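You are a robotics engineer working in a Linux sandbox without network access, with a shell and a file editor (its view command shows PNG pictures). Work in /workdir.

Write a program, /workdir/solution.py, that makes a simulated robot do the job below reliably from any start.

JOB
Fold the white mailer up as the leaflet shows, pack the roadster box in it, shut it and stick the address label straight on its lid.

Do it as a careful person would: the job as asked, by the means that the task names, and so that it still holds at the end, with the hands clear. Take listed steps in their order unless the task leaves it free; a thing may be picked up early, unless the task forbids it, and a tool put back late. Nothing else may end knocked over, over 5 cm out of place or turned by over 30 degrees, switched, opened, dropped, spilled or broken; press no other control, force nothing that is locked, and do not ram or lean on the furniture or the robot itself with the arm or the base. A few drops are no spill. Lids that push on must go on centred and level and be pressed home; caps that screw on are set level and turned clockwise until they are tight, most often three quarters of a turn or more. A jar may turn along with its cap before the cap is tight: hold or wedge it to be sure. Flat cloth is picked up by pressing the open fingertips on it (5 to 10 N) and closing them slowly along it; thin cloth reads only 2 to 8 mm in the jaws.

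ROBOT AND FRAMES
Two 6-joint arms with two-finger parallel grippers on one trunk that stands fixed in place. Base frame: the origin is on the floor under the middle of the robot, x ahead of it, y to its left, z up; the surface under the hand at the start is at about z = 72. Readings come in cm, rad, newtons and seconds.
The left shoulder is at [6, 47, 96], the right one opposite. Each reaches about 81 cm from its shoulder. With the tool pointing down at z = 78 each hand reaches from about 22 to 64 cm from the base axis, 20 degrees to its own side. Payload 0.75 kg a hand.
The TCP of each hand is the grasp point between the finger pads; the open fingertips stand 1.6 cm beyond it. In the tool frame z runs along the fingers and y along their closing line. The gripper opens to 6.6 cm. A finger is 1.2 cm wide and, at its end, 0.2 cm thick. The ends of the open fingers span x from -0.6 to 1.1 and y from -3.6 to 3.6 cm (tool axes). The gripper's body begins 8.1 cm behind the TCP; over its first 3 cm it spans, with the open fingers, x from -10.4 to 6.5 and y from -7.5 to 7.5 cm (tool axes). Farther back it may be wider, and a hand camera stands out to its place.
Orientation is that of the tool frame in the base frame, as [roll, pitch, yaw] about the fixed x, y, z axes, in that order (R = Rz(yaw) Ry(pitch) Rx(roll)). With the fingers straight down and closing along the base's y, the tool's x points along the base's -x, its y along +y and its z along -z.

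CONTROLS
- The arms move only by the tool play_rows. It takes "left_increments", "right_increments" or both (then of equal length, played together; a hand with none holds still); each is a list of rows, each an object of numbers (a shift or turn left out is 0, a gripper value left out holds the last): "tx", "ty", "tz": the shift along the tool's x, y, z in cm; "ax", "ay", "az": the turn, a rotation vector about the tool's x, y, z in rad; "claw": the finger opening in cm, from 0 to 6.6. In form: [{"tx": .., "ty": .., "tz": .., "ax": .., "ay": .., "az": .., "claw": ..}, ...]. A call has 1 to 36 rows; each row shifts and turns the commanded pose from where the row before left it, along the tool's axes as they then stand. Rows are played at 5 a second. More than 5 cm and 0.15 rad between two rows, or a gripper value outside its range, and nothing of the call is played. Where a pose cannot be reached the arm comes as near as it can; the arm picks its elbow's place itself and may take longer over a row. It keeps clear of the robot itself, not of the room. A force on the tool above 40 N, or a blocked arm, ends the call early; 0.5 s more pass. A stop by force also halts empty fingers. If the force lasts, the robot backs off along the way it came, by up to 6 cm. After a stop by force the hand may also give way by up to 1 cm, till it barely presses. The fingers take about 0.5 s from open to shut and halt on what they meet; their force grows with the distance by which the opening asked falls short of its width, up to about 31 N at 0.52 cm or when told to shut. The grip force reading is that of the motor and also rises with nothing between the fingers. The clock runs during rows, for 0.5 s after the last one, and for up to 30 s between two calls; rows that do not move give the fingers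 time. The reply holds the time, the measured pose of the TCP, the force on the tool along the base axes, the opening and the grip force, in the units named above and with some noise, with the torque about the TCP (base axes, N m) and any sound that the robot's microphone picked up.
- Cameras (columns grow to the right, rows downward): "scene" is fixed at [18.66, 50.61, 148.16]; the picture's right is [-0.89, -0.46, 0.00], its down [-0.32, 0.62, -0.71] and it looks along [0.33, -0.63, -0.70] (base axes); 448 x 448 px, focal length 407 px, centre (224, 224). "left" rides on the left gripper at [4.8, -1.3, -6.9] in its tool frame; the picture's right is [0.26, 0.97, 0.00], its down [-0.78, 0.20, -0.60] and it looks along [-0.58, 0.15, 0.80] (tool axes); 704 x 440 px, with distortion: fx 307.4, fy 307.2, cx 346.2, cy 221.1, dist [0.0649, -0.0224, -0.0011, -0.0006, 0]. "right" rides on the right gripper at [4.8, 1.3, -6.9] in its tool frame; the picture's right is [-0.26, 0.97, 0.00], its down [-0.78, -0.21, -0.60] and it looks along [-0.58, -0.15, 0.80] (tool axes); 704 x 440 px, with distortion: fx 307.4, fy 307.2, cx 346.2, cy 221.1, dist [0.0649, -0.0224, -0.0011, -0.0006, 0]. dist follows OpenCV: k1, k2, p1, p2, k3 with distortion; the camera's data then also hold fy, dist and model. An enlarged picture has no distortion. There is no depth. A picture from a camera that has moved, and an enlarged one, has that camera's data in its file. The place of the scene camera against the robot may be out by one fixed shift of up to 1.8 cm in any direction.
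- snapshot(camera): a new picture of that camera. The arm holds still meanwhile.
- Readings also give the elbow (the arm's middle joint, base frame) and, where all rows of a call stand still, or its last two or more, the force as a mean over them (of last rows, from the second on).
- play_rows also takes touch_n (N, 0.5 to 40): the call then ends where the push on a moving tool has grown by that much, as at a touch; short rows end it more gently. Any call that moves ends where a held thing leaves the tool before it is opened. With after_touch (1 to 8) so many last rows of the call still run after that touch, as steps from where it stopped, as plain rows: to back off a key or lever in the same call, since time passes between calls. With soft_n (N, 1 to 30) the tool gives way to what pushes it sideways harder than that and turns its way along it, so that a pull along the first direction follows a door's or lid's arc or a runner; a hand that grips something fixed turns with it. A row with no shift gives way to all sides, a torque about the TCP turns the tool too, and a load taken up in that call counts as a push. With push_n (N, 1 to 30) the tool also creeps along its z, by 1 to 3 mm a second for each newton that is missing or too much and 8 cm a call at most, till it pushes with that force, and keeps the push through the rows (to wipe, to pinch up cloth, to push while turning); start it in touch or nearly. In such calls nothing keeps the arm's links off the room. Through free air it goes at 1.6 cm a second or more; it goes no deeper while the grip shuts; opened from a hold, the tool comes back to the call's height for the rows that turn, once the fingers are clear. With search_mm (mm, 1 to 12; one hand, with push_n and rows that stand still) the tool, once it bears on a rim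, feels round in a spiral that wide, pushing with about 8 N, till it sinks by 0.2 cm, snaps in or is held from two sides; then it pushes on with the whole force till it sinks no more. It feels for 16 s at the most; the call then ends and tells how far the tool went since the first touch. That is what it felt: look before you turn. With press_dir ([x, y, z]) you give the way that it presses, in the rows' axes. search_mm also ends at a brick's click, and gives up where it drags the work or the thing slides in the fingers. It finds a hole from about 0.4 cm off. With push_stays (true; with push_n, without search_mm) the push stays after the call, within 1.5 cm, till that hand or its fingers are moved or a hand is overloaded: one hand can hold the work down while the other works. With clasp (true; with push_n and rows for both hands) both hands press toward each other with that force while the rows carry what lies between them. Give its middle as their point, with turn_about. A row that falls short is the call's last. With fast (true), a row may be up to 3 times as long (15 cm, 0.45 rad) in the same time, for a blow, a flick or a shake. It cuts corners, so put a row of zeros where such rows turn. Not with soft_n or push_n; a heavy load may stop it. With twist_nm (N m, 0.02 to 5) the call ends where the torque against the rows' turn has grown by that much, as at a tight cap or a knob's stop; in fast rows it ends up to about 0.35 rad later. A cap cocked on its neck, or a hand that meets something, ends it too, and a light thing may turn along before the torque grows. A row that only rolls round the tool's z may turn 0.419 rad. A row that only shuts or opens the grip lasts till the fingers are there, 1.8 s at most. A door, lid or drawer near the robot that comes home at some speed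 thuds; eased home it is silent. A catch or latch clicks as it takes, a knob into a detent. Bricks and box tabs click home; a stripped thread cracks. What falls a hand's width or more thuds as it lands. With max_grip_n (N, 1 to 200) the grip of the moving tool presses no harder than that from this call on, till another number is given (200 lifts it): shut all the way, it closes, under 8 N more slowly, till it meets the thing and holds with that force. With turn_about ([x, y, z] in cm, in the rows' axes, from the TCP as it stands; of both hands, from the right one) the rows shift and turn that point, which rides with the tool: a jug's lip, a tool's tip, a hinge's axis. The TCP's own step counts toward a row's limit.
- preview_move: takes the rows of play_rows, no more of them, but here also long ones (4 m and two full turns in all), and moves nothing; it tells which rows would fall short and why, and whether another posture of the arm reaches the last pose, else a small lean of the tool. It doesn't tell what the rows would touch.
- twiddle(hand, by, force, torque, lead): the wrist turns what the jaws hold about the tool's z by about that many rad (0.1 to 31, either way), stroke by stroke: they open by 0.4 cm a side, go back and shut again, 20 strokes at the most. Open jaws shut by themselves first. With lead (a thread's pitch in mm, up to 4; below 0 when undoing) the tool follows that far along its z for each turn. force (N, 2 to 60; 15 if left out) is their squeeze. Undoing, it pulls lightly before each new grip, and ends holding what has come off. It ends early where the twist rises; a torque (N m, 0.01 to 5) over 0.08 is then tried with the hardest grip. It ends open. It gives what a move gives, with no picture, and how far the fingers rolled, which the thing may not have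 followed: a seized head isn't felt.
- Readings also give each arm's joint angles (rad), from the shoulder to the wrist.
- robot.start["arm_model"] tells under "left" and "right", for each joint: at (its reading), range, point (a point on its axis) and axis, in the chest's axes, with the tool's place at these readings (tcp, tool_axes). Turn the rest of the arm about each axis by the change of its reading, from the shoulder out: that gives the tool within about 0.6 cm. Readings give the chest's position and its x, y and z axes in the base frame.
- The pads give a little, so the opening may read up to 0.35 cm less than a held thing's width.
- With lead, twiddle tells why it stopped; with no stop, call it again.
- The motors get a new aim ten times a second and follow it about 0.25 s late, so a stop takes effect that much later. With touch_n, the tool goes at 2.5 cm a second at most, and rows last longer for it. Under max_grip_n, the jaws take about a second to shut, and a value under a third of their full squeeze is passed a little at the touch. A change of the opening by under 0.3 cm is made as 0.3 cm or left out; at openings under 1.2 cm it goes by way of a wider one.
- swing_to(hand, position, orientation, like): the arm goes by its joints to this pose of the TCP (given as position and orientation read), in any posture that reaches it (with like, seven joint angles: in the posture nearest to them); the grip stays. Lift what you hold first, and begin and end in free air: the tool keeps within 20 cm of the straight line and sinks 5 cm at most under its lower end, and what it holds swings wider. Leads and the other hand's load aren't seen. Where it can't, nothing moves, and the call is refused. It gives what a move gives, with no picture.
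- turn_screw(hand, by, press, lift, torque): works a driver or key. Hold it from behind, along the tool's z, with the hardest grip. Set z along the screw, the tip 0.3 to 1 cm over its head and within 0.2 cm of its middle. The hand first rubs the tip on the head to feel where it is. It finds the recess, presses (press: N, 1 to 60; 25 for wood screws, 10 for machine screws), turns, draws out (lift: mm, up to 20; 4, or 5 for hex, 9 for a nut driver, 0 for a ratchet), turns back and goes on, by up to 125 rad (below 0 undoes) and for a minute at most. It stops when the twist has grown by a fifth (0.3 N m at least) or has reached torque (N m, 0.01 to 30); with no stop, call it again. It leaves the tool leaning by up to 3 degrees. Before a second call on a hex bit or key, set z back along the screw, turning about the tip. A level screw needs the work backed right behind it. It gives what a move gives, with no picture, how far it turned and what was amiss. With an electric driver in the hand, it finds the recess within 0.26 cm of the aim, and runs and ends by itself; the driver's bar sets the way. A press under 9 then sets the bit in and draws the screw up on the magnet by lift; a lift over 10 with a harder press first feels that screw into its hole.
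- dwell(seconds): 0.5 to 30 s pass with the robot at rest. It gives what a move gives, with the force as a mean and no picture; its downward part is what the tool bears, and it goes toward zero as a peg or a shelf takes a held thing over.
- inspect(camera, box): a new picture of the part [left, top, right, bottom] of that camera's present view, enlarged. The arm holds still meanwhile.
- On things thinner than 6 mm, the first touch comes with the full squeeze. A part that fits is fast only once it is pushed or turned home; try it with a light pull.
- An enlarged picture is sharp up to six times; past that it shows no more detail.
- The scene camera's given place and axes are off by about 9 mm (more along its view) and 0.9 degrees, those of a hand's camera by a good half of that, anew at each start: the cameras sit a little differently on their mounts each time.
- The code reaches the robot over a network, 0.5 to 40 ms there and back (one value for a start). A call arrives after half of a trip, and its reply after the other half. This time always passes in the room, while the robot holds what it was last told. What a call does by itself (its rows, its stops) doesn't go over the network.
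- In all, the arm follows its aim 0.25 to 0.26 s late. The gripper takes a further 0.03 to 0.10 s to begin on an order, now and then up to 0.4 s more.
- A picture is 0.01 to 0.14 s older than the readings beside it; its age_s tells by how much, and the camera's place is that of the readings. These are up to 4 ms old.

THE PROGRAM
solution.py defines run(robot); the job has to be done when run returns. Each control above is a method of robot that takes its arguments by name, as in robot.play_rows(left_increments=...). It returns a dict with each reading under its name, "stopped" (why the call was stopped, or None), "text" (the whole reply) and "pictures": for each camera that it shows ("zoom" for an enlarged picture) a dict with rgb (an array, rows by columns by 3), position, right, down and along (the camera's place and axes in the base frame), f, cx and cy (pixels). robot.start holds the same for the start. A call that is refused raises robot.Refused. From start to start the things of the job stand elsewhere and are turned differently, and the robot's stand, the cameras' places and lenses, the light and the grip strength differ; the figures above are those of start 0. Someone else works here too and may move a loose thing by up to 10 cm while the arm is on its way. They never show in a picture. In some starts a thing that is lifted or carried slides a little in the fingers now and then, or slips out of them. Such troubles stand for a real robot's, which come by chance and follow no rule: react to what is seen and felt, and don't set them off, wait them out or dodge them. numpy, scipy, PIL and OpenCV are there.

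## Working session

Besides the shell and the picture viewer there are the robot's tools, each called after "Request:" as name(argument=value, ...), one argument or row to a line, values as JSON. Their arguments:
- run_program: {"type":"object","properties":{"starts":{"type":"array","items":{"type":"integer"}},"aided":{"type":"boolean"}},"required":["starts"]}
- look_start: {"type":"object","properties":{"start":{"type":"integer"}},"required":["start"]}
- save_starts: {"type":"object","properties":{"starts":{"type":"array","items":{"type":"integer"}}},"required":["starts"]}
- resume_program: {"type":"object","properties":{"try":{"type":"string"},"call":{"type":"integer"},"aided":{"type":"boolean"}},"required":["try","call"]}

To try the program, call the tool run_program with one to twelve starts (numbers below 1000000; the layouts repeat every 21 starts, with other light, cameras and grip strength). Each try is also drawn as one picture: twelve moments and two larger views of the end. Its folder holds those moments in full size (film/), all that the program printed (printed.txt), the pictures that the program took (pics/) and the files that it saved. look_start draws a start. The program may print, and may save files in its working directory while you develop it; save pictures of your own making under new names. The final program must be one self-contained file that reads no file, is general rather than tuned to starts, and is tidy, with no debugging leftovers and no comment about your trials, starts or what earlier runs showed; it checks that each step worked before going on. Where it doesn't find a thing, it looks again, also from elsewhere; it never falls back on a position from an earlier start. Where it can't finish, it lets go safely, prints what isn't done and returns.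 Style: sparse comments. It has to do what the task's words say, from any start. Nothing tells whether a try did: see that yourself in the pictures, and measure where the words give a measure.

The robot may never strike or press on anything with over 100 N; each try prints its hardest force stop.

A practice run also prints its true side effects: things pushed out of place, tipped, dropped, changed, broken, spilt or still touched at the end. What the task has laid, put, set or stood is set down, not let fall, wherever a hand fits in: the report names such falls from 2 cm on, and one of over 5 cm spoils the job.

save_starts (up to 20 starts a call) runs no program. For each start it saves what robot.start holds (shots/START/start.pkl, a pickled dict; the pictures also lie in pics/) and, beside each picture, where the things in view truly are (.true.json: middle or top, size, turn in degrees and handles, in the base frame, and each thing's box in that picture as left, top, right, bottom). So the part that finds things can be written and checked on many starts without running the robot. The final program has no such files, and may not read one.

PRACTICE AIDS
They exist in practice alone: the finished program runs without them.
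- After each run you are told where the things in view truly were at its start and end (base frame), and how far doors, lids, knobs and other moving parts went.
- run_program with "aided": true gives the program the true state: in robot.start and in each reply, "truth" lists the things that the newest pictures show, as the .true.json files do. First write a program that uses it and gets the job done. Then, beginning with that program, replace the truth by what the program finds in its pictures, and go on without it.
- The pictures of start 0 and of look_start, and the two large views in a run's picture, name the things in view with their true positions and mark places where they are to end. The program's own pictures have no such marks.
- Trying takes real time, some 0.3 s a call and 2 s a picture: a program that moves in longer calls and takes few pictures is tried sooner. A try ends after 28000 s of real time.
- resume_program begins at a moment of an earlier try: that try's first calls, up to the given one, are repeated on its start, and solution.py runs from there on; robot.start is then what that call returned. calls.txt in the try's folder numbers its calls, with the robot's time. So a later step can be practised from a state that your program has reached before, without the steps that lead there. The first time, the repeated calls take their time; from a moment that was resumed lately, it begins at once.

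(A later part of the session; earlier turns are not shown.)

```bash
cd /workdir/src; cat b_rig.py; sed -n 421,521p e_job.py
```

```text
class Rig:
    """Moves both arms. A waypoint is (place, axes, opening, force); what is left out stays, except the force."""
    def __init__(s, robot):
        s.robot = robot; s.height = 0; s.heard = ""
        s.arm = {hand: Arm(hand, robot.start) for hand in SIDE}
    def call(s, name, **arguments):
        try: reply = getattr(s.robot, name)(**arguments)
        except s.robot.Refused as refusal: raise Refusal(str(refusal)) from None
        for arm in s.arm.values():
            arm.read(reply)
            if reply["stopped"]: arm.ordered = arm.q
        s.heard += reply["text"]
        return reply
    def dwell(s, seconds): s.call("dwell", seconds=seconds)
    def spread(s, paths, speed):
        """Cuts the legs of the paths into steps of equal time; also tells to which leg each step belongs."""
        now = {hand: (*s.arm[hand].goal, s.arm[hand].claw, s.arm[hand].push) for hand in paths}
        steps = {hand: [] for hand in paths}; legs = []
        for leg in range(max(map(len, paths.values()))):
            then = {}; count = 1
            for hand, path in paths.items():
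                given = [*path[min(leg, len(path) - 1)], None, None, None]
                then[hand] = [old if new is None else new for old, new in zip([*now[hand][:3], ZERO], given)]
                (p0, R0, _, f0), (p1, R1, _, f1) = now[hand], then[hand]
                need = max(5 * norm(p1 - p0) / speed, np.degrees(norm(rotvec(R0.T @ R1))) / min(5.5, .8 * speed), norm(f1 - f0) / max(4, speed))
                count = max(count, int(np.ceil(need - 1e-6)))
            for hand in paths:
                (p0, R0, w0, f0), (p1, R1, w1, f1) = now[hand], then[hand]; turn = rotvec(R0.T @ R1)
                steps[hand] += [(p0 + (p1 - p0) * k, R0 @ rot(turn * k), w0 + (w1 - w0) * k, f0 + (f1 - f0) * k) for k in np.arange(1, count + 1) / count]
            now = then; legs += [leg] * count
        return steps, legs
    def lead(s, arm, steps):
        """The commands that make a soft arm follow these steps with their forces, and its state after them."""
        q, run, preload = arm.wanted, arm.run, arm.preload; ahead = arm.ordered - q - preload
        orders = [(*forward(arm.hand, arm.ordered), arm.claw)]
        for p, R, claw, force in steps:
            new = arm.solve(p, R, q)
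            if new is None or leeway(new) < 0: raise Trouble(f"the {arm.hand} hand cannot reach {p.round()}")
            load = jacobian(arm.hand, new + arm.errors[:6]).T @ force / STIFFNESS
            step = new - q + (load - preload) * (np.abs(load) > np.abs(preload)); q, preload = new, load
            run = np.where(step * run < -1e-12, step, run + step)
            ahead = ahead + np.clip(-arm.lag(q, run) - ahead, -.03, .03) * np.clip(np.abs(run) / .003, 0, 1)
            orders.append((*forward(arm.hand, q + ahead + preload), claw))
        return orders, dict(wanted=q, ordered=q + ahead + preload, run=run, goal=(p, R), claw=claw, push=force, preload=preload)
    def move(s, paths, speed=5., wait=0, free=False, carry=False, **options):
        steps, legs = s.spread(paths, speed); legs += legs[-1:] * wait
        plans = {hand: s.lead(s.arm[hand], steps[hand] + steps[hand][-1:] * wait) for hand in paths}
        rows = {hand: [] for hand in paths}; leg_of_row = []; short = []
        for i, leg in enumerate(legs):
            changes = {}
            for hand, (orders, _) in plans.items():
                (p0, R0, _), (p1, R1, claw) = orders[i:i + 2]; changes[hand] = R0.T @ (p1 - p0), rotvec(R0.T @ R1), np.clip(claw, 0, OPEN)
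            count = 1 + int(max(max(norm(shift) / 4.8, norm(turn) / .14) for shift, turn, _ in changes.values())); leg_of_row += [leg] * count
            for hand, (shift, turn, claw) in changes.items():
                rows[hand] += [row(*rot(-turn * k / count) @ shift / count, *turn / count, claw) for k in range(count)]
        for first in range(0, len(leg_of_row), 36):
            reply = s.call("play_rows", **{hand + "_increments": rows[hand][first:first + 36] for hand in rows}, **options); why = reply["stopped"]
            if why and not carry and "left the tool" in why:
                at = re.search(r"row (\d+)", why); leg = leg_of_row[min(first + (int(at[1]) - 1 if at else 0), len(leg_of_row) - 1)]
                s.take_up(paths)
                return s.move({hand: path[min(leg, len(path) - 1):] for hand, path in paths.items()}, speed, wait, free, **options)
            short += map(float, re.findall(r"short by ([\d.]+) cm", reply["text"]))
            if why or max(short, default=0) > 1.5: raise Trouble(why or "a pose was out of reach")
        for hand, (_, state) in plans.items():
            arm = s.arm[hand]; vars(arm).update(state)
            if norm(arm.pose()[0] - arm.goal[0]) > (1.5 if free else 3.5): raise Trouble(f"the {hand} hand did not get there")
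            if free and not short: arm.learn()
        if short: s.take_up(paths)
    def take_up(s, moving):
        """A stop resets both arms' commands, so a hand that was holding has to press again."""
        for hand, arm in s.arm.items():
            goal, push = arm.goal, arm.push; s.sync(hand)
            if hand not in moving and push.any(): s.move({hand: [(*goal, None, push)]})
    def touch(s, hand, way, most, force=3., speed=1.5):
        """Moves straight on till the tool meets something, and tells whether it did."""
        arm = s.arm[hand]; R = forward(hand, arm.ordered)[1]; count = int(np.ceil(5 * most / speed))
        why = s.call("play_rows", **{hand + "_increments": [row(*R.T @ way * most / count)] * count}, touch_n=force)["stopped"]
        if why and "as was asked" not in why: raise Trouble(why)
        s.sync(hand)
        return bool(why)
    def jaws(s, hand, claw, rows=1, **options):
        s.arm[hand].claw = claw
        if s.call("play_rows", **{hand + "_increments": [dict(claw=claw)] * rows}, **options)["stopped"]: s.take_up([hand])
    def swing(s, hand, q, splits=2):
        arm = s.arm[hand]; run = q - arm.q; ordered = q - arm.lag(q, run); p, R = forward(hand, ordered)
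        try: reply = s.call("swing_to", hand=hand, position=p.tolist(), orientation=Rotation.from_matrix(R).as_euler("xyz").tolist(), like=np.insert(ordered, 2, 0).tolist())
        except Refusal:
            if not splits: raise
            s.swing(hand, (q + arm.q) / 2, splits - 1)
            return s.swing(hand, q, splits - 1)
        if "left the tool" in (reply["stopped"] or ""): return s.swing(hand, q, splits)
        if reply["stopped"]: raise Trouble(reply["stopped"])
        arm.settle(q, ordered, run)
    def sync(s, hand):
        """Makes the pose that the hand has got to the one it is to keep."""
        arm = s.arm[hand]
        try: s.swing(hand, arm.q, 0)
        except Refusal: arm.settle(arm.q, arm.ordered, np.zeros(6))
    def aloft(s, hand, q):
        """The posture above this one in which the wrist can turn without sweeping anything."""
        arm = s.arm[hand]; p, R = arm.pose(q); wrist = p - (HAND + TIP[2]) * R[:, 2] - shoulder(hand)
        rise = max(0, max(10, s.height + 2) - wrist[2]); flat = wrist * [1, 1, 0]
        shift = rise * UP - flat * max(0, 1 - np.sqrt(57 ** 2 - (wrist[2] + rise) ** 2) / norm(flat)) * (rise > 0)
        for k in np.linspace(0, 1, 9)[1:]:
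            new = arm.solve(p + k * shift, R, q)
            if new is not None: q = np.clip(new, LIMITS[0] + .05, LIMITS[1] - .05)
        return q
    def travel(s, hand, q, claw=None):
        """Up, over by the joints, and down."""
        arm = s.arm[hand]; here = s.aloft(hand, arm.q); there = s.aloft(hand, q)
        def straight(q):
            try: s.swing(hand, q, 0)
            except Refusal: s.move({hand: [arm.pose(q)]}, 15)
        if norm(arm.pose(here)[0] - arm.pose()[0]) > 2: straight(here)
        lower = norm(arm.pose(there)[0] - arm.pose(q)[0]) > 2; s.swing(hand, there if lower else q)
        if claw is not None and abs(claw - arm.claw) > .05: s.jaws(hand, claw, max_grip_n=200)
        if lower: straight(q)
    def goto(s, hand, path, speed=10, then=()):
        """Travels to the first waypoint, in a posture that also suits those after it, and follows the path."""
        arm = s.arm[hand]; cost, q = arm.posture([*path, *then])
        if q is None or leeway(q) < 0 or cost > 60: raise Trouble(f"the {hand} hand cannot reach {path[-1][0].round()}")
        s.travel(hand, q, path[0][2]); arm.goal = path[0][:2]
        if path[1:]: s.move({hand: path[1:]}, speed, free=True)
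    def home(s, *hands):
        for hand in hands: s.goto(hand, [(np.array([26, -38 * SIDE[hand], 95.]), DOWN, None)])
    def leave(s, hand, back=6, up=0):
        p, R = s.arm[hand].goal; p = p - R[:, 2] * back
        s.move({hand: [(p,), (p + up * UP,)]}, 15)
    def bear(s, hand, force):
        """Presses down, less where the joints' friction brings the reading near the force limit."""
        arm = s.arm[hand]; s.sync(hand); s.move({hand: [(*arm.goal, None, -force * UP)]}, 4)
        if arm.force > 29: s.move({hand: [(*arm.goal, None, -max(12, force + 29 - arm.force) * UP)]}, 4)
    def let_go(s, hand, back, up=0, opening=4):
        s.move({hand: [s.arm[hand].pose()]}, 8); s.jaws(hand, opening, max_grip_n=200); s.leave(hand, back, up)
    def room(s, hand, q):
        """How far the open hand is from the other arm, the robot's platform and the things on the table."""
        other = s.arm[OTHER[hand]]; own = np.vstack(hand_parts(*s.arm[hand].pose(q), OPEN))[::5]
        leaflet = np.maximum(58 - own[:, 0], own[:, 2] - 100).min()
        return min(cdist(own, np.vstack(other.parts(other.q, other.claw))[::3]).min() - 3, off_platform(own), leaflet, own[:, 2].min() - TABLE - max(8, s.height))
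    def watch(s, hand, target, toward, by, far=30, roll=None):
        """Takes a picture of a place, from as near to the asked direction as the arm can get."""
        arm = s.arm[hand]; sight = arm.mount[1] @ [0, -sin(14), cos(14)]; options = []
        for swerve, tip, turn, more in grid([0, -25, 25], [0, -12, 12], np.arange(0, 360, 30), [0, 5]):
            back = slant(by + tip, toward + swerve); R = tool(back, slant(90, turn)) @ tool(-sight, U).T
            cost, q = arm.posture([(target + (far + more) * back - R @ arm.mount[0], R)])
            if q is None or leeway(q) < .1: continue
            cost += np.abs(q - arm.q)[3:].sum() / 2 if roll is None else 6 * abs(q[5] - roll)
            options.append((cost + abs(swerve) * sin(by) / 5 + abs(tip) / 5 + more / 2, q))
        for _, q in sorted(options, key=lambda option: option[0]):
            if s.room(hand, q) > 1.5:
                s.travel(hand, q, OPEN)
                return s.picture(hand)
        if far > 40: raise Trouble(f"the {hand} hand finds no place to look from")
        return s.watch(hand, target, toward, .7 * by, far + 4, roll)
    def picture(s, hand):
        """A picture is older than its readings, so the arm first comes to rest."""
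        s.dwell(.5); arm = s.arm[hand]; picture = s.robot.snapshot(camera=hand)["pictures"][hand]; R = camera_axes(picture) @ arm.mount[1].T
        arm.sharpen(picture["position"] - R @ (arm.mount[0] + TIP), R)
        return View(s, hand, picture)
def row(*values): return dict(zip(("tx", "ty", "tz", "ax", "ay", "az", "claw"), map(float, values)))
        for pair in path: s.both("left", [pair])
        for lid, flap, *more in ((52, 118, 3), (61, 118, 3, -.3), (68, 117, 4, -.6), (74, 113, 5, -.7)):
            short = m.R.T @ (arm.pose()[0] - arm.goal[0]) - m.R.T @ (s.arm["right"].pose()[0] - stop[0]) * V
            inward = np.clip(inward + 2 * short @ axes(lid)[0][:, 1], 4, 12); s.both("left", [at(lid, flap, inward, *more)])
    def press_home(s, stop):
        """Opens the fingers and presses the lid down with the rear one."""
        m = s.frame("left"); arm = s.arm["left"]; hinge = np.array([0, 5.26, 4.95])
        u, v, z = m.local(tip_at(*arm.pose(), arm.width, -m.R[:, 1])) - hinge; now = np.degrees(np.arctan2(-v, z)); far = np.hypot(v, z)
        def at(lid, by, opening, down, least=5.5):
            R = tool(slant(by, -90), U); Q = rx(lid)
            return m(tip_at(Q @ [u, 0, max(far, least)] + hinge, R, opening, V), R, opening, -down * Q[:, 1]), stop
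        s.both("left", [at(now, 12, min(OPEN, arm.claw + .6), 5, 0), at(now + 1, 6, OPEN, 6)], 2)
        s.both("left", [at(84, 6, OPEN, 9), at(90, 6, OPEN, 14), at(90, 6, OPEN, 22)], 3, wait=3)
    def shut(s):
        s.see_lid("left", others=[dict(lid=0, flap=50), dict(lid=50, flap=44), dict(lid=91.4, flap=88)])
        if s.state["lid"] > 88 - s.tries: return True
        if s.strayed(): return False
        if s.state["lid"] > 70:
            dab = s.dab({}, 0, -3.5, lean(35, 0), 18); p, R, *_ = dab[0]
            s.rig.goto("left", [(p + 6 * UP, R, 0)], then=dab); s.move("left", dab, 4, wait=3); s.lift_off("left")
        else:
            m = s.frame("right"); R = lean(55, 30); p = np.array([4.5, 5.65, 2.8])
            s.rig.home("left"); s.rig.goto("right", [m(p + [3, 4, 5], R, 0), m(p + 1.5 * V, R), m(p, R)], 8); stop = s.arm["right"].goal
            s.tuck(stop); s.press_home(stop); s.rig.leave("left", 4, 3); s.rig.leave("right", 6, 4); s.rig.home("right")
        s.state.update(lid=91, flap=88)
class Job(Lid):
    """Labels the mailer."""
    def see_label(s):
        for x, y, far in ((49, -38, 30), (42, -32, 34), (52, -46, 34), (40, -48, 34)):
            label = find_label(s.rig.watch("right", np.array([x, y, TABLE + 7.5]), 180, 15, far))
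            if label: break
        else: raise Trouble("the label is not seen")
        views = [s.rig.watch("right", np.array([label[k] for k in "xyz"]), toward, 25, 21) for toward in (-150, 110)]
        label = refine(LABEL, label, dict(x=2, y=2, z=1, yaw=10), views, (15, 10, 6, 6), [papery(view) for view in views])
        return refine(LABEL, label, dict(x=.2, y=.2, z=.2, yaw=1), views, (2, 1.5))
    def see_shut(s):
        """Looks at the shut mailer; gives the label's pose if it is on the lid."""
        views = s.look("left", (0, 0, 4), [(-50, 40), (0, 15)], []); s.rig.home("left")
        share, label = max((find_print(view, s.state, TABLE + TOP) for view in views), key=lambda fit: fit[0])
        return label if share > .5 else None
    def to_desk(s):
        s.see_shut()
        if apart(s.state, DESK) < 2 + s.tries / 2: return True
        s.drag(6, TOP, (25, 35), DESK); s.rig.home("right")
    def peel(s):
        """Pinches the label's free end and lifts it off, with the hand swivelled where the arm needs room."""
        label = s.see_label(); lid = s.frame("right"); options = []
        def at(R, *step): return Frame(label, "right")(np.array([0, -3, label["z"] - TABLE]) + step, R)[:2]
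        for camera, swivel in ((-1, 0), (1, 0), (1, -50), (1, -60), (-1, -25)):
            R, Q = (tool(slant(by, -90), camera * U) @ ry(swivel) for by in (65, 45)); path = [(*at(R, *4 * UP - 4 * R[:, 2]), 4), (*at(R, *-4 * R[:, 2]), 2.5), at(R, 0, 0, 0)]
            then = between([at(R, 0, 0, 9), lid([ASIDE, -.3, TOP + 12], Q), lid([ASIDE, -2.6, TOP + 1.2], Q), lid([ASIDE, -5.5, TOP + 1.6], Q)])
            options.append((s.arm["right"].posture(path + then)[0] + abs(swivel) / 25, path, then, R, Q))
        _, path, then, R, Q = min(options, key=lambda option: option[0]); s.rig.goto("right", path[:1], then=path + then)
        view = s.rig.picture("right"); white = max(100, whiteness(view, label))
        if LABEL.overlap(label, view, papery(view)) < .62 - .1 * s.tries: raise Trouble("the label is no longer where it was seen")
        s.move("right", path[1:], 5, free=True); s.move("right", [(*path[-1], 0)], 2, wait=3); s.label_grip = Q
        s.move("right", [at(R, *step) for step in ([0, .1, 1], [0, .5, 2.5], [0, 1, 5], [0, 0, 9])], 4)
        if whiteness(s.rig.picture("right"), label) > .85 * white: s.label_grip = None; raise Trouble("the label stayed on its feeder")
    def stick(s):
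        """Lays the label down far end first, pins it with the other hand and lets go."""
        if s.label_grip is None:
            if s.see_shut(): return True
            s.peel()
        s.see_shut(); m = s.frame("right"); R = lean(47, 24); pin = s.dab({}, ASIDE, 2.4, R)
        def at(v, z, opening=0): return m([ASIDE, v, TOP + z], s.label_grip, opening)
        s.rig.goto("left", [s.frame("left")([8 - ASIDE, 2.4, TOP + 7.5], R, 0)], then=pin)
        s.move("right", [at(-.3, 12), at(-.3, 8)], 12); s.move("right", [at(-.3, 6)], 6)
        s.move("right", [at(-.3, 5.4), at(-1.2, 4.2), at(-2, 2.7), at(-2.6, 1.2)], 3); s.move("left", pin)
        s.move("right", [at(-2.6, 1.4, 1.4)], 2, wait=2); away = [at(-4, 1.4, 1.4), at(-5.5, 1.6, 1.4)]; s.label_grip = None
        s.move("right", away, 3); s.rig.leave("right", 3, 6); s.rig.home("right")
        s.move("left", pin[:1] + s.dab({}, ASIDE, 0, R), 6, wait=1); s.rig.leave("left", 8, 4)
    def smooth(s):
        """Presses the label down all over, and checks that it is straight."""
        label = s.see_shut()
        if not label: raise Trouble("the label is not seen on the lid")
        dabs = [s.dab(label, u, v, lean(35, 0)) for u, v in ((0, -3), (-2, -3), (2, -3), (2, 0), (-2, 0), (-2, 3), (2, 3))]
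        p, R, *_ = dabs[0][0]; s.rig.goto("left", [(p + 5 * UP, R, 0)], then=sum(dabs, []))
        for dab in dabs: s.move("left", dab, 6, wait=1); s.move("left", dab[:1], 8)
        s.rig.leave("left", 8, 4); label = s.see_shut()
        return label and abs(label["yaw"] - s.state["yaw"]) < 9
    def attempt(s, step):
        """Repeats a step, which looks first and then acts, till it finds its work done."""
        for s.tries in range(6):
            try:
                if step(s): return True
            except (Trouble, ValueError, IndexError) as trouble: print("Trying again:", trouble); s.withdraw()
        return False
    def give_up(s):
        """Lets go of everything; a label that is still held is first lowered to the table."""
        if s.label_grip is not None:
            with suppress(Trouble): s.rig.sync("right"); s.move("right", [s.frame("right")([19, -3, z], s.label_grip) for z in (16, 1.5)], 8)
        s.label_grip = None; s.withdraw()
STEPS = [("find the blank", Job.survey), ("clear a place", Job.clear_box), ("lay the blank out", Job.lay_out), ("raise the front wall", Job.front_wall), ("raise the back wall", Job.back_wall),
         ("lock the left side", Job.left_side), ("lock the right side", Job.right_side), ("pack the box", Job.pack), ("fold the left wing", Job.left_wing), ("fold the right wing", Job.right_wing),
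         ("shut the lid", Job.shut), ("move the parcel within reach", Job.to_desk), ("stick the label on", Job.stick), ("press the label down straight", Job.smooth)]
def run(robot):
    job = Job(robot)
    for done, (_, step) in enumerate(STEPS):
        if not job.attempt(step):
            job.give_up(); print("Not done:", "; ".join(name for name, _ in STEPS[done:]))
            return
```

```bash
cd /workdir/src; python3 build.py /workdir/solution.py; cp /workdir/solution.py ../dev/final_172.py; wc /workdir/solution.py; python3 -m pyflakes /workdir/solution.py 2>&1 | head; grep -n "open(\|truth\|pickle\|imwrite\|print(" /workdir/solution.py; grep -n "#" /workdir/solution.py | head -30; sed -n 1,40p /workdir/solution.py; sed -n 214,236p e_job.py
```

```text
unused: __call__
2393 lines
 2393 12537 98522 /workdir/solution.py
python3.13: No module named pyflakes
1281:def find_print(view, lid, z):
2259:        share, label = max((find_print(view, self.state, TABLE + TOP) for view in views), key=lambda fit: fit[0])
2355:                print("Trying again:", trouble)
2392:            print("Not done:", "; ".join((name for name, _ in STEPS[done:])))
17:# Geometry
99:# The arms
610:# The mailer, in its own axes: u along its length, v toward the lid, and up
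717:# Seeing
1291:# The job
"""Folds a mailer from its flat blank, packs the roadster box in it, shuts it and labels it.

Lengths are in cm, forces in N, joint angles in rad and all other angles in degrees.
"""

import re
from contextlib import suppress

import cv2
import numpy as np
from scipy.ndimage import map_coordinates
from scipy.optimize import least_squares
from scipy.spatial.distance import cdist
from scipy.spatial.transform import Rotation


# Geometry

U, V, UP = np.eye(3)
ZERO = np.zeros(3)
TABLE = 72.0


def cos(a):
    return np.cos(np.radians(a))


def sin(a):
    return np.sin(np.radians(a))


def rx(a):
    c, n = cos(a), sin(a)
    return np.array([[1, 0, 0], [0, c, -n], [0, n, c]])


def ry(a):
    c, n = cos(a), sin(a)
    return np.array([[c, 0, n], [0, 1, 0], [-n, 0, c]])

        s.both("left", [at(a, behind) for a in np.linspace(top, .62 * top - 5, 4)[1:]], 6); s.rig.let_go("left", 7, 3, 2.5)
    def front_wall(s):
        s.look("left", (2, 0, 1), [(-30, 35), (25, 25)], ["front"]); now = s.state["front"]
        if now > 85 - s.tries: return True
        s.rig.home("left")
        if not s.on_bench(1): return s.to_bench()
        s.hold_base("right", 2.7, 35, 3.8); s.lever_wall(-1, [(a, -.15) for a in np.linspace(now * (now > 12), 150, 11)], 8)
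        s.state.update({"front": 88, "left front ear": 2, "right front ear": -18}); s.lift_off("right"); s.rig.home("right")
    def back_wall(s):
        s.look("left", (2, 3, 3), [(-30, 40), (10, 30)], ["back", "lid", "front"]); now = s.state["back"]; s.rig.home("left")
        if now > 62: return True
        if not s.on_bench(2.5 if now < 12 else 5): return s.to_bench()
        s.hold_base("right", 1.3, 30, OPEN); lying = now + s.state["lid"]
        if now < 25:
            s.lever_wall(1, [(now * (now > 12), 0), (30, .2), (45, .4), (62, .7)] if now > 12 else [(0, 0), (15, 0), (30, .2), (45, .4), (62, .7)], .5); now = lying = 30
        s.overfold(now, lying)
    def overfold(s, back, lid):
        """Takes the lid, which stands at that angle to the table, and bends the back wall far over by it."""
        m = s.frame("left"); s.rig.height = RAISED * (back > 35)
        def at(back, lid, drift=0, off=-.14, opening=0, u=6.5, force=0, raised=0, m=m):
            along, normal = rx(lid).T[1:]; skew = np.interp(back, [15, 60], [12, 30]); R = tool(cos(skew) * (cos(raised) * U + sin(raised) * normal) + sin(skew) * along, -along)
            p = [u, 5.26 - drift, .14] + 4.81 * rx(back)[:, 1] + 5.7 * along - (off + .14) * normal
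            return m(tip_at(p, R, opening, -normal), R, opening, force * normal - np.interp(back, [90, 110], [0, 9]) * UP)
```

Request:
run_program(
  starts=[109,110,111,112,113,114,115,116,117,118,119,120],
)

```text
start 109: the program ran to its end; ended at 1424 s after 1053 calls; force stops 0; side effects: none; picture: runs/172_start109/film.png
truly, at the start (base frame, cm): white mailer middle [37.1, -18.5, 72.1], turned -36.0 degrees; roadster box middle [49.3, 21.7, 73.7], turned 88.0 degrees; white mailer inside top [37.3, -18.1, 72.3], turned -36.0 degrees; address label middle [41.1, -39.3, 79.5], turned -119.0 degrees; label feeder middle [44.9, -41.4, 75.7], turned -119.0 degrees; white mailer left lid wing middle [38.5, -0.6, 72.1], turned to 0.0 degrees (shut 90.0, open 0.0); white mailer left back ear middle [32.8, -6.1, 72.1], turned to 0.0 degrees (shut 90.0, open 0.0); white mailer right front ear middle [41.4, -30.9, 72.1], turned to -0.0 degrees (shut 90.0, open 0.0); white mailer lid middle [46.0, -6.2, 72.1], turned to -0.0 degrees (shut 90.0, open 0.0); white mailer tuck flap middle [50.2, -0.5, 72.1], turned to 0.0 degrees (shut 90.0, open 0.0); white mailer left wall top middle [25.8, -10.2, 72.1], turned to 0.0 degrees (shut 90.0, open 0.0); white mailer left inner wall middle [23.6, -8.7, 72.1], turned to 0.0 degrees (shut 90.0, open 0.0); white mailer back wall middle [41.6, -12.3, 72.1], turned to -0.0 degrees (shut 90.0, open 0.0); white mailer right wall top middle [48.4, -26.7, 72.1], turned to 0.0 degrees (shut 90.0, open 0.0); white mailer right inner wall middle [50.6, -28.3, 72.1], turned to 0.0 degrees (shut 90.0, open 0.0); white mailer left outer wall middle [28.0, -11.8, 72.1], turned to -0.0 degrees (shut 90.0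, open 0.0)
truly, at the end (base frame, cm): white mailer middle [40.8, -1.8, 72.1], turned -91.0 degrees; white mailer inside top [41.2, -1.8, 72.3], turned -91.0 degrees; address label middle [41.1, -39.3, 79.5], turned -119.0 degrees; label feeder middle [44.9, -41.4, 75.7], turned -119.0 degrees; white mailer right wall top middle [40.7, -10.3, 76.9], turned to 92.3 degrees (shut 90.0, open 0.0); white mailer right outer wall middle [40.7, -10.6, 74.6], turned to 89.4 degrees (shut 90.0, open 0.0); white mailer right inner wall middle [40.7, -9.9, 74.6], turned to 86.8 degrees (shut 90.0, open 0.0); white mailer right lid wing middle [40.7, -9.5, 75.0], turned to 88.6 degrees (shut 90.0, open 0.0); white mailer left wall top middle [41.0, 6.7, 77.0], turned to 81.5 degrees (shut 90.0, open 0.0); white mailer left outer wall middle [41.0, 7.1, 74.6], turned to 89.5 degrees (shut 90.0, open 0.0); white mailer left inner wall middle [41.0, 6.4, 74.7], turned to 97.5 degrees (shut 90.0, open 0.0); white mailer left lid wing middle [41.0, 5.9, 75.0], turned to 89.4 degrees (shut 90.0, open 0.0); white mailer front wall middle [35.6, -1.7, 74.5], turned to 89.2 degrees (shut 90.0, open 0.0); white mailer tuck flap middle [35.9, -1.7, 74.4], turned to 87.9 degrees (shut 90.0, open 0.0); white mailer lid middle [40.9, -1.8, 76.7], turned to 91.5 degrees (shut 90.0, open 0.0)
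truly, parts that move: white mailer left lid wing turns from 90 (shut) to 0 (open) degrees: 0 at the start, -1.8 to 166.8 on the way, 89.4 at the end; white mailer left back ear turns from 90 (shut) to 0 (open) degrees: 0 at the start, -3.4 to 140.9 on the way, 89.5 at the end; white mailer right front ear turns from 90 (shut) to 0 (open) degrees: -0 at the start, -39.3 to 137.5 on the way, 89.4 at the end; white mailer lid turns from 90 (shut) to 0 (open) degrees: -0 at the start, -16.5 to 91.5 on the way, 91.5 at the end; white mailer tuck flap turns from 90 (shut) to 0 (open) degrees: 0 at the start, 0 to 124.6 on the way, 87.9 at the end; white mailer left wall top turns from 90 (shut) to 0 (open) degrees: 0 at the start, 0 to 98.2 on the way, 81.5 at the end; white mailer left inner wall turns from 90 (shut) to 0 (open) degrees: 0 at the start, 0 to 107.9 on the way, 97.5 at the end; white mailer back wall turns from 90 (shut) to 0 (open) degrees: -0 at the start, -0 to 134.6 on the way, 91.1 at the end
Trying again: the label is no longer where it was seen
Trying again: the label is no longer where it was seen
Trying again: the label is no longer where it was seen
Trying again: the label is no longer where it was seen
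Trying again: the label is no longer where it was seen
Trying again: the label is no longer where it was seen
Not done: stick the label on; press the label down straight

start 110: the program ran to its end; ended at 1182 s after 826 calls; force stops 0; side effects: none; picture: runs/172_start110/film.png
truly, at the start (base frame, cm): white mailer middle [32.4, -2.4, 72.1], turned -83.0 degrees; roadster box middle [56.9, 15.1, 73.7], turned -73.0 degrees; white mailer inside top [32.8, -2.4, 72.3], turned -83.0 degrees; address label middle [48.8, -32.6, 79.5], turned -107.0 degrees; white mailer right inner wall middle [34.3, -19.0, 72.1], turned to 0.0 degrees (shut 90.0, open 0.0); white mailer right wall top middle [34.0, -16.3, 72.1], turned to 0.0 degrees (shut 90.0, open 0.0); white mailer right outer wall middle [33.7, -13.6, 72.1], turned to -0.0 degrees (shut 90.0, open 0.0); white mailer right back ear middle [41.1, -12.2, 72.1], turned to 0.0 degrees (shut 90.0, open 0.0); white mailer left outer wall middle [31.1, 8.8, 72.1], turned to -0.0 degrees (shut 90.0, open 0.0); white mailer left wall top middle [30.8, 11.5, 72.1], turned to 0.0 degrees (shut 90.0, open 0.0); white mailer left back ear middle [38.6, 9.1, 72.1], turned to 0.0 degrees (shut 90.0, open 0.0); white mailer left inner wall middle [30.5, 14.1, 72.1], turned to 0.0 degrees (shut 90.0, open 0.0); label feeder middle [52.9, -33.9, 75.7], turned -107.0 degrees; white mailer right lid wing middle [48.7, -10.0, 72.1], turned to 0.0 degrees (shut 90.0, open 0.0); white mailer left front ear middle [23.7, 7.4, 72.1], turned to -0.0 degrees (shut 90.0, open 0.0); white mailer left lid wing middle [46.5, 8.7, 72.1], turned to 0.0 degrees (shut 90.0, open 0.0)
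truly, at the end (base frame, cm): white mailer middle [39.0, -0.3, 72.1], turned -92.0 degrees; white mailer inside top [39.4, -0.3, 72.3], turned -92.0 degrees; address label middle [39.3, -2.5, 76.9], turned -91.0 degrees; label feeder middle [52.9, -33.9, 75.7], turned -107.0 degrees; white mailer left wall top middle [39.3, 8.3, 77.0], turned to 87.7 degrees (shut 90.0, open 0.0); white mailer right wall top middle [38.8, -8.8, 77.0], turned to 89.0 degrees (shut 90.0, open 0.0); white mailer left outer wall middle [39.3, 8.6, 74.6], turned to 89.4 degrees (shut 90.0, open 0.0); white mailer right outer wall middle [38.8, -9.1, 74.6], turned to 89.4 degrees (shut 90.0, open 0.0); white mailer left inner wall middle [39.3, 7.9, 74.6], turned to 91.4 degrees (shut 90.0, open 0.0); white mailer right inner wall middle [38.8, -8.4, 74.6], turned to 90.2 degrees (shut 90.0, open 0.0); white mailer left lid wing middle [39.3, 7.4, 75.0], turned to 90.7 degrees (shut 90.0, open 0.0); white mailer right lid wing middle [38.8, -8.0, 75.0], turned to 90.0 degrees (shut 90.0, open 0.0); white mailer front wall middle [33.8, -0.1, 74.5], turned to 89.4 degrees (shut 90.0, open 0.0); white mailer tuck flap middle [34.1, -0.1, 74.4], turned to 88.0 degrees (shut 90.0, open 0.0); white mailer lid middle [39.1, -0.3, 76.7], turned to 91.4 degrees (shut 90.0, open 0.0)
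truly, parts that move: white mailer right inner wall turns from 90 (shut) to 0 (open) degrees: 0 at the start, 0 to 109.1 on the way, 90.2 at the end; white mailer right wall top turns from 90 (shut) to 0 (open) degrees: 0 at the start, 0 to 98.9 on the way, 89 at the end; white mailer right outer wall turns from 90 (shut) to 0 (open) degrees: -0 at the start, -0 to 90.5 on the way, 89.4 at the end; white mailer right back ear turns from 90 (shut) to 0 (open) degrees: 0 at the start, -1.2 to 141.8 on the way, 89.4 at the end; white mailer left outer wall turns from 90 (shut) to 0 (open) degrees: -0 at the start, -0.1 to 90.6 on the way, 89.4 at the end; white mailer left wall top turns from 90 (shut) to 0 (open) degrees: 0 at the start, 0 to 99.2 on the way, 87.7 at the end; white mailer left back ear turns from 90 (shut) to 0 (open) degrees: 0 at the start, -4.6 to 144.1 on the way, 89.4 at the end; white mailer left inner wall turns from 90 (shut) to 0 (open) degrees: 0 at the start, 0 to 101 on the way, 91.4 at the end

start 111: the program ran to its end; ended at 1175 s after 816 calls; force stops 0; side effects: none; picture: runs/172_start111/film.png
truly, at the start (base frame, cm): white mailer middle [32.4, -4.1, 72.1], turned -51.0 degrees; roadster box middle [53.0, 19.2, 73.7], turned 128.0 degrees; white mailer inside top [32.7, -3.8, 72.3], turned -51.0 degrees; address label middle [40.6, -40.8, 79.5], turned -95.0 degrees; label feeder middle [44.9, -41.2, 75.7], turned -95.0 degrees; white mailer right inner wall middle [43.0, -16.9, 72.1], turned to 0.0 degrees (shut 90.0, open 0.0); white mailer right front ear middle [33.4, -17.1, 72.1], turned to -0.0 degrees (shut 90.0, open 0.0); white mailer right outer wall middle [39.6, -12.7, 72.1],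 turned to -0.0 degrees (shut 90.0, open 0.0); white mailer right back ear middle [45.0, -7.6, 72.1], turned to 0.0 degrees (shut 90.0, open 0.0); white mailer front wall middle [26.5, -8.9, 72.1], turned to 0.0 degrees (shut 90.0, open 0.0); white mailer right lid wing middle [50.2, -1.6, 72.1], turned to 0.0 degrees (shut 90.0, open 0.0); mailer leaflet middle [75.7, -10.6, 85.3], turned -108.0 degrees; blue t-shirt middle [51.3, -72.1, 75.2], its own corners (two of the hem, then the upper outer ends) [[43.4, -72.5, 72.1], [50.6, -71.7, 72.1], [56.2, -81.9, 72.1], [45.8, -64.4, 72.1]], the middle of its top edge [59.7, -74.3, 72.5], 21% lying open
truly, at the end (base frame, cm): white mailer inside top [40.2, -0.5, 72.3], turned -89.0 degrees; address label middle [40.2, -2.6, 76.9], turned -90.0 degrees; label feeder middle [44.9, -41.2, 75.7], turned -95.0 degrees; white mailer right wall top middle [39.9, -9.1, 77.0], turned to 89.1 degrees (shut 90.0, open 0.0); white mailer left wall top middle [39.7, 8.0, 77.0], turned to 82.6 degrees (shut 90.0, open 0.0); white mailer right outer wall middle [39.9, -9.4, 74.6], turned to 89.4 degrees (shut 90.0, open 0.0); white mailer right inner wall middle [39.9, -8.7, 74.6], turned to 90.1 degrees (shut 90.0, open 0.0); white mailer right lid wing middle [39.9, -8.2, 75.0], turned to 91.7 degrees (shut 90.0, open 0.0); white mailer left outer wall middle [39.7, 8.3, 74.6], turned to 89.4 degrees (shut 90.0, open 0.0); white mailer left inner wall middle [39.7, 7.6, 74.7], turned to 96.5 degrees (shut 90.0, open 0.0); white mailer left lid wing middle [39.7, 7.2, 75.0], turned to 89.9 degrees (shut 90.0, open 0.0); white mailer front wall middle [34.5, -0.6, 74.5], turned to 89.4 degrees (shut 90.0, open 0.0); white mailer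 tuck flap middle [34.8, -0.6, 74.4], turned to 88.0 degrees (shut 90.0, open 0.0); white mailer lid middle [39.9, -0.6, 76.7], turned to 91.4 degrees (shut 90.0, open 0.0)
truly, parts that move: white mailer right inner wall turns from 90 (shut) to 0 (open) degrees: 0 at the start, 0 to 106.5 on the way, 90.1 at the end; white mailer right front ear turns from 90 (shut) to 0 (open) degrees: -0 at the start, -37.4 to 140.8 on the way, 89.4 at the end; white mailer right outer wall turns from 90 (shut) to 0 (open) degrees: -0 at the start, -0 to 90.5 on the way, 89.4 at the end; white mailer right back ear turns from 90 (shut) to 0 (open) degrees: 0 at the start, -1.4 to 142.5 on the way, 89.4 at the end; white mailer front wall turns from 90 (shut) to 0 (open) degrees: 0 at the start, 0 to 148.7 on the way, 89.4 at the end; white mailer right lid wing turns from 90 (shut) to 0 (open) degrees: 0 at the start, 0 to 170.9 on the way, 91.7 at the end; white mailer left lid wing turns from 90 (shut) to 0 (open) degrees: 0 at the start, -0.6 to 168.2 on the way, 89.9 at the end; white mailer left back ear turns from 90 (shut) to 0 (open) degrees: 0 at the start, -6.4 to 138 on the way, 89.5 at the end

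start 112: the program ran to its end; ended at 1205 s after 831 calls; force stops 0; side effects: none; picture: runs/172_start112/film.png
truly, at the start (base frame, cm): white mailer middle [35.3, -5.4, 72.1], turned -106.0 degrees; roadster box middle [43.4, 20.7, 73.7], turned -155.0 degrees; white mailer inside top [35.7, -5.5, 72.3], turned -106.0 degrees; address label middle [39.6, -34.6, 79.5], turned -83.0 degrees; white mailer right inner wall middle [30.7, -21.4, 72.1], turned to 0.0 degrees (shut 90.0, open 0.0); label feeder middle [43.9, -34.1, 75.7], turned -83.0 degrees; white mailer right wall top middle [31.4, -18.8, 72.1], turned to 0.0 degrees (shut 90.0, open 0.0); white mailer right outer wall middle [32.2, -16.2, 72.1], turned to -0.0 degrees (shut 90.0, open 0.0); white mailer right back ear middle [39.6, -17.8, 72.1], turned to 0.0 degrees (shut 90.0, open 0.0); white mailer right front ear middle [25.1, -13.6, 72.1], turned to -0.0 degrees (shut 90.0, open 0.0); white mailer right lid wing middle [47.4, -18.7, 72.1], turned to 0.0 degrees (shut 90.0, open 0.0); white mailer left front ear middle [31.1, 7.0, 72.1], turned to -0.0 degrees (shut 90.0, open 0.0); white mailer left outer wall middle [38.5, 5.4, 72.1], turned to -0.0 degrees (shut 90.0, open 0.0); white mailer left wall top middle [39.2, 8.0, 72.1], turned to 0.0 degrees (shut 90.0, open 0.0); white mailer back wall middle [42.7, -7.5, 72.1], turned to -0.0 degrees (shut 90.0, open 0.0); white mailer left inner wall middle [40.0, 10.6, 72.1], turned to 0.0 degrees (shut 90.0, open 0.0)
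truly, at the end (base frame, cm): white mailer middle [39.5, -1.4, 72.1], turned -92.0 degrees; white mailer inside top [39.9, -1.4, 72.3], turned -92.0 degrees; address label middle [39.9, -3.8, 76.9], turned -92.0 degrees; label feeder middle [43.9, -34.1, 75.7], turned -83.0 degrees; white mailer right wall top middle [39.3, -10.0, 77.0], turned to 87.6 degrees (shut 90.0, open 0.0); white mailer left wall top middle [39.7, 7.1, 77.0], turned to 82.6 degrees (shut 90.0, open 0.0); white mailer right outer wall middle [39.3, -10.3, 74.6], turned to 89.4 degrees (shut 90.0, open 0.0); white mailer right inner wall middle [39.3, -9.6, 74.6], turned to 91.6 degrees (shut 90.0, open 0.0); white mailer right lid wing middle [39.3, -9.1, 75.0], turned to 90.6 degrees (shut 90.0, open 0.0); white mailer left outer wall middle [39.7, 7.4, 74.6], turned to 89.4 degrees (shut 90.0, open 0.0); white mailer left inner wall middle [39.7, 6.7, 74.7], turned to 96.5 degrees (shut 90.0, open 0.0); white mailer left lid wing middle [39.7, 6.3, 75.0], turned to 90.1 degrees (shut 90.0, open 0.0); white mailer front wall middle [34.2, -1.3, 74.5], turned to 89.4 degrees (shut 90.0, open 0.0); white mailer tuck flap middle [34.5, -1.3, 74.4], turned to 88.0 degrees (shut 90.0, open 0.0); white mailer lid middle [39.6, -1.4, 76.7], turned to 91.4 degrees (shut 90.0, open 0.0); blue t-shirt middle [51.3, -67.1, 75.2], its own corners (two of the hem, then the upper outer ends) [[43.4, -67.5, 72.1], [50.6, -66.7, 72.1], [56.2, -76.9, 72.1], [45.8, -59.4, 72.1]], the middle of its top edge [59.7, -69.3, 72.5], 21% lying open
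truly, parts that move: white mailer right inner wall turns from 90 (shut) to 0 (open) degrees: 0 at the start, 0 to 108.6 on the way, 91.6 at the end; white mailer right wall top turns from 90 (shut) to 0 (open) degrees: 0 at the start, 0 to 99 on the way, 87.6 at the end; white mailer right outer wall turns from 90 (shut) to 0 (open) degrees: -0 at the start, -0 to 90.5 on the way, 89.4 at the end; white mailer right back ear turns from 90 (shut) to 0 (open) degrees: 0 at the start, -1 to 137.6 on the way, 89.4 at the end; white mailer right front ear turns from 90 (shut) to 0 (open) degrees: -0 at the start, -40 to 135.1 on the way, 89.4 at the end; white mailer right lid wing turns from 90 (shut) to 0 (open) degrees: 0 at the start, 0 to 164 on the way, 90.6 at the end; white mailer left front ear turns from 90 (shut) to 0 (open) degrees: -0 at the start, -33.5 to 135.8 on the way, 89.4 at the end; white mailer left outer wall turns from 90 (shut) to 0 (open) degrees: -0 at the start, -0.1 to 90.5 on the way, 89.4 at the end

start 113: the program ran to its end; ended at 1397 s after 958 calls; force stops 0; side effects: none; picture: runs/172_start113/film.png
truly, at the start (base frame, cm): white mailer middle [37.9, -1.5, 72.1], turned -85.0 degrees; roadster box middle [53.6, 31.9, 73.7], turned 41.0 degrees; white mailer inside top [38.3, -1.5, 72.3], turned -85.0 degrees; address label middle [52.9, -34.6, 79.5], turned -79.0 degrees; white mailer right inner wall middle [39.4, -18.1, 72.1], turned to 0.0 degrees (shut 90.0, open 0.0); white mailer right wall top middle [39.1, -15.4, 72.1], turned to 0.0 degrees (shut 90.0, open 0.0); white mailer right outer wall middle [38.9, -12.7, 72.1], turned to -0.0 degrees (shut 90.0, open 0.0); white mailer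 right front ear middle [31.3, -12.9, 72.1], turned to -0.0 degrees (shut 90.0, open 0.0); white mailer right back ear middle [46.3, -11.5, 72.1], turned to 0.0 degrees (shut 90.0, open 0.0); white mailer front wall middle [30.3, -2.2, 72.1], turned to 0.0 degrees (shut 90.0, open 0.0); white mailer left inner wall middle [36.4, 15.1, 72.1], turned to 0.0 degrees (shut 90.0, open 0.0); white mailer right lid wing middle [53.9, -9.5, 72.1], turned to 0.0 degrees (shut 90.0, open 0.0); white mailer left wall top middle [36.6, 12.4, 72.1], turned to 0.0 degrees (shut 90.0, open 0.0); white mailer left front ear middle [29.4, 8.5, 72.1], turned to -0.0 degrees (shut 90.0, open 0.0); white mailer left outer wall middle [36.9, 9.7, 72.1], turned to -0.0 degrees (shut 90.0, open 0.0); white mailer back wall middle [45.5, -0.8, 72.1], turned to -0.0 degrees (shut 90.0, open 0.0)
truly, at the end (base frame, cm): white mailer inside top [40.8, -0.8, 72.3], turned -93.0 degrees; address label middle [40.7, -3.0, 76.9], turned -93.0 degrees; white mailer right wall top middle [40.1, -9.3, 77.0], turned to 89.1 degrees (shut 90.0, open 0.0); label feeder middle [57.1, -33.7, 75.7], turned -79.0 degrees; white mailer right outer wall middle [40.0, -9.6, 74.6], turned to 89.4 degrees (shut 90.0, open 0.0); white mailer left wall top middle [40.8, 7.7, 77.0], turned to 81.1 degrees (shut 90.0, open 0.0); white mailer right inner wall middle [40.1, -8.9, 74.6], turned to 90.1 degrees (shut 90.0, open 0.0); white mailer right lid wing middle [40.1, -8.5, 75.0], turned to 88.6 degrees (shut 90.0, open 0.0); white mailer left outer wall middle [40.9, 8.1, 74.6], turned to 89.5 degrees (shut 90.0, open 0.0); white mailer left inner wall middle [40.8, 7.3, 74.7], turned to 97.9 degrees (shut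 90.0, open 0.0); white mailer left lid wing middle [40.8, 6.9, 75.0], turned to 91.0 degrees (shut 90.0, open 0.0); red price sign middle [34.0, -75.0, 73.7], turned -90.0 degrees; white mailer front wall middle [35.2, -0.5, 74.5], turned to 89.4 degrees (shut 90.0, open 0.0); white mailer tuck flap middle [35.5, -0.6, 74.4], turned to 87.9 degrees (shut 90.0, open 0.0); white mailer lid middle [40.5, -0.8, 76.7], turned to 91.5 degrees (shut 90.0, open 0.0)
truly, parts that move: white mailer right inner wall turns from 90 (shut) to 0 (open) degrees: 0 at the start, 0 to 103.8 on the way, 90.1 at the end; white mailer right wall top turns from 90 (shut) to 0 (open) degrees: 0 at the start, 0 to 99.1 on the way, 89.1 at the end; white mailer right outer wall turns from 90 (shut) to 0 (open) degrees: -0 at the start, -0.1 to 90.5 on the way, 89.4 at the end; white mailer right front ear turns from 90 (shut) to 0 (open) degrees: -0 at the start, -41.3 to 139 on the way, 89.4 at the end; white mailer right back ear turns from 90 (shut) to 0 (open) degrees: 0 at the start, -1.4 to 136 on the way, 89.4 at the end; white mailer front wall turns from 90 (shut) to 0 (open) degrees: 0 at the start, 0 to 149.7 on the way, 89.4 at the end; white mailer left inner wall turns from 90 (shut) to 0 (open) degrees: 0 at the start, 0 to 112.7 on the way, 97.9 at the end; white mailer right lid wing turns from 90 (shut) to 0 (open) degrees: 0 at the start, 0 to 164.7 on the way, 88.6 at the end
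Trying again: the left wall did not click home

start 114: the program ran to its end; ended at 1231 s after 839 calls; force stops 0; side effects: none; picture: runs/172_start114/film.png
truly, at the start (base frame, cm): white mailer middle [33.4, -8.1, 72.1], turned -98.0 degrees; roadster box middle [52.2, 10.1, 73.7], turned -60.0 degrees; white mailer inside top [33.8, -8.2, 72.3], turned -98.0 degrees; address label middle [44.6, -39.5, 79.5], turned -57.0 degrees; white mailer left outer wall middle [34.9, 3.0, 72.1], turned to -0.0 degrees (shut 90.0, open 0.0); white mailer left wall top middle [35.3, 5.7, 72.1], turned to 0.0 degrees (shut 90.0, open 0.0); white mailer left inner wall middle [35.7, 8.4, 72.1], turned to 0.0 degrees (shut 90.0, open 0.0); white mailer left back ear middle [42.3, 1.5, 72.1], turned to 0.0 degrees (shut 90.0, open 0.0); white mailer left front ear middle [27.4, 3.6, 72.1], turned to -0.0 degrees (shut 90.0, open 0.0); label feeder middle [48.2, -37.1, 75.7], turned -57.0 degrees; white mailer back wall middle [41.0, -9.2, 72.1], turned to -0.0 degrees (shut 90.0, open 0.0); white mailer front wall middle [25.9, -7.1, 72.1], turned to 0.0 degrees (shut 90.0, open 0.0); white mailer left lid wing middle [49.8, -0.9, 72.1], turned to 0.0 degrees (shut 90.0, open 0.0); white mailer lid middle [48.4, -10.2, 72.1], turned to -0.0 degrees (shut 90.0, open 0.0); white mailer right inner wall middle [31.1, -24.6, 72.1], turned to 0.0 degrees (shut 90.0, open 0.0); white mailer right wall top middle [31.5, -22.0, 72.1], turned to 0.0 degrees (shut 90.0, open 0.0)
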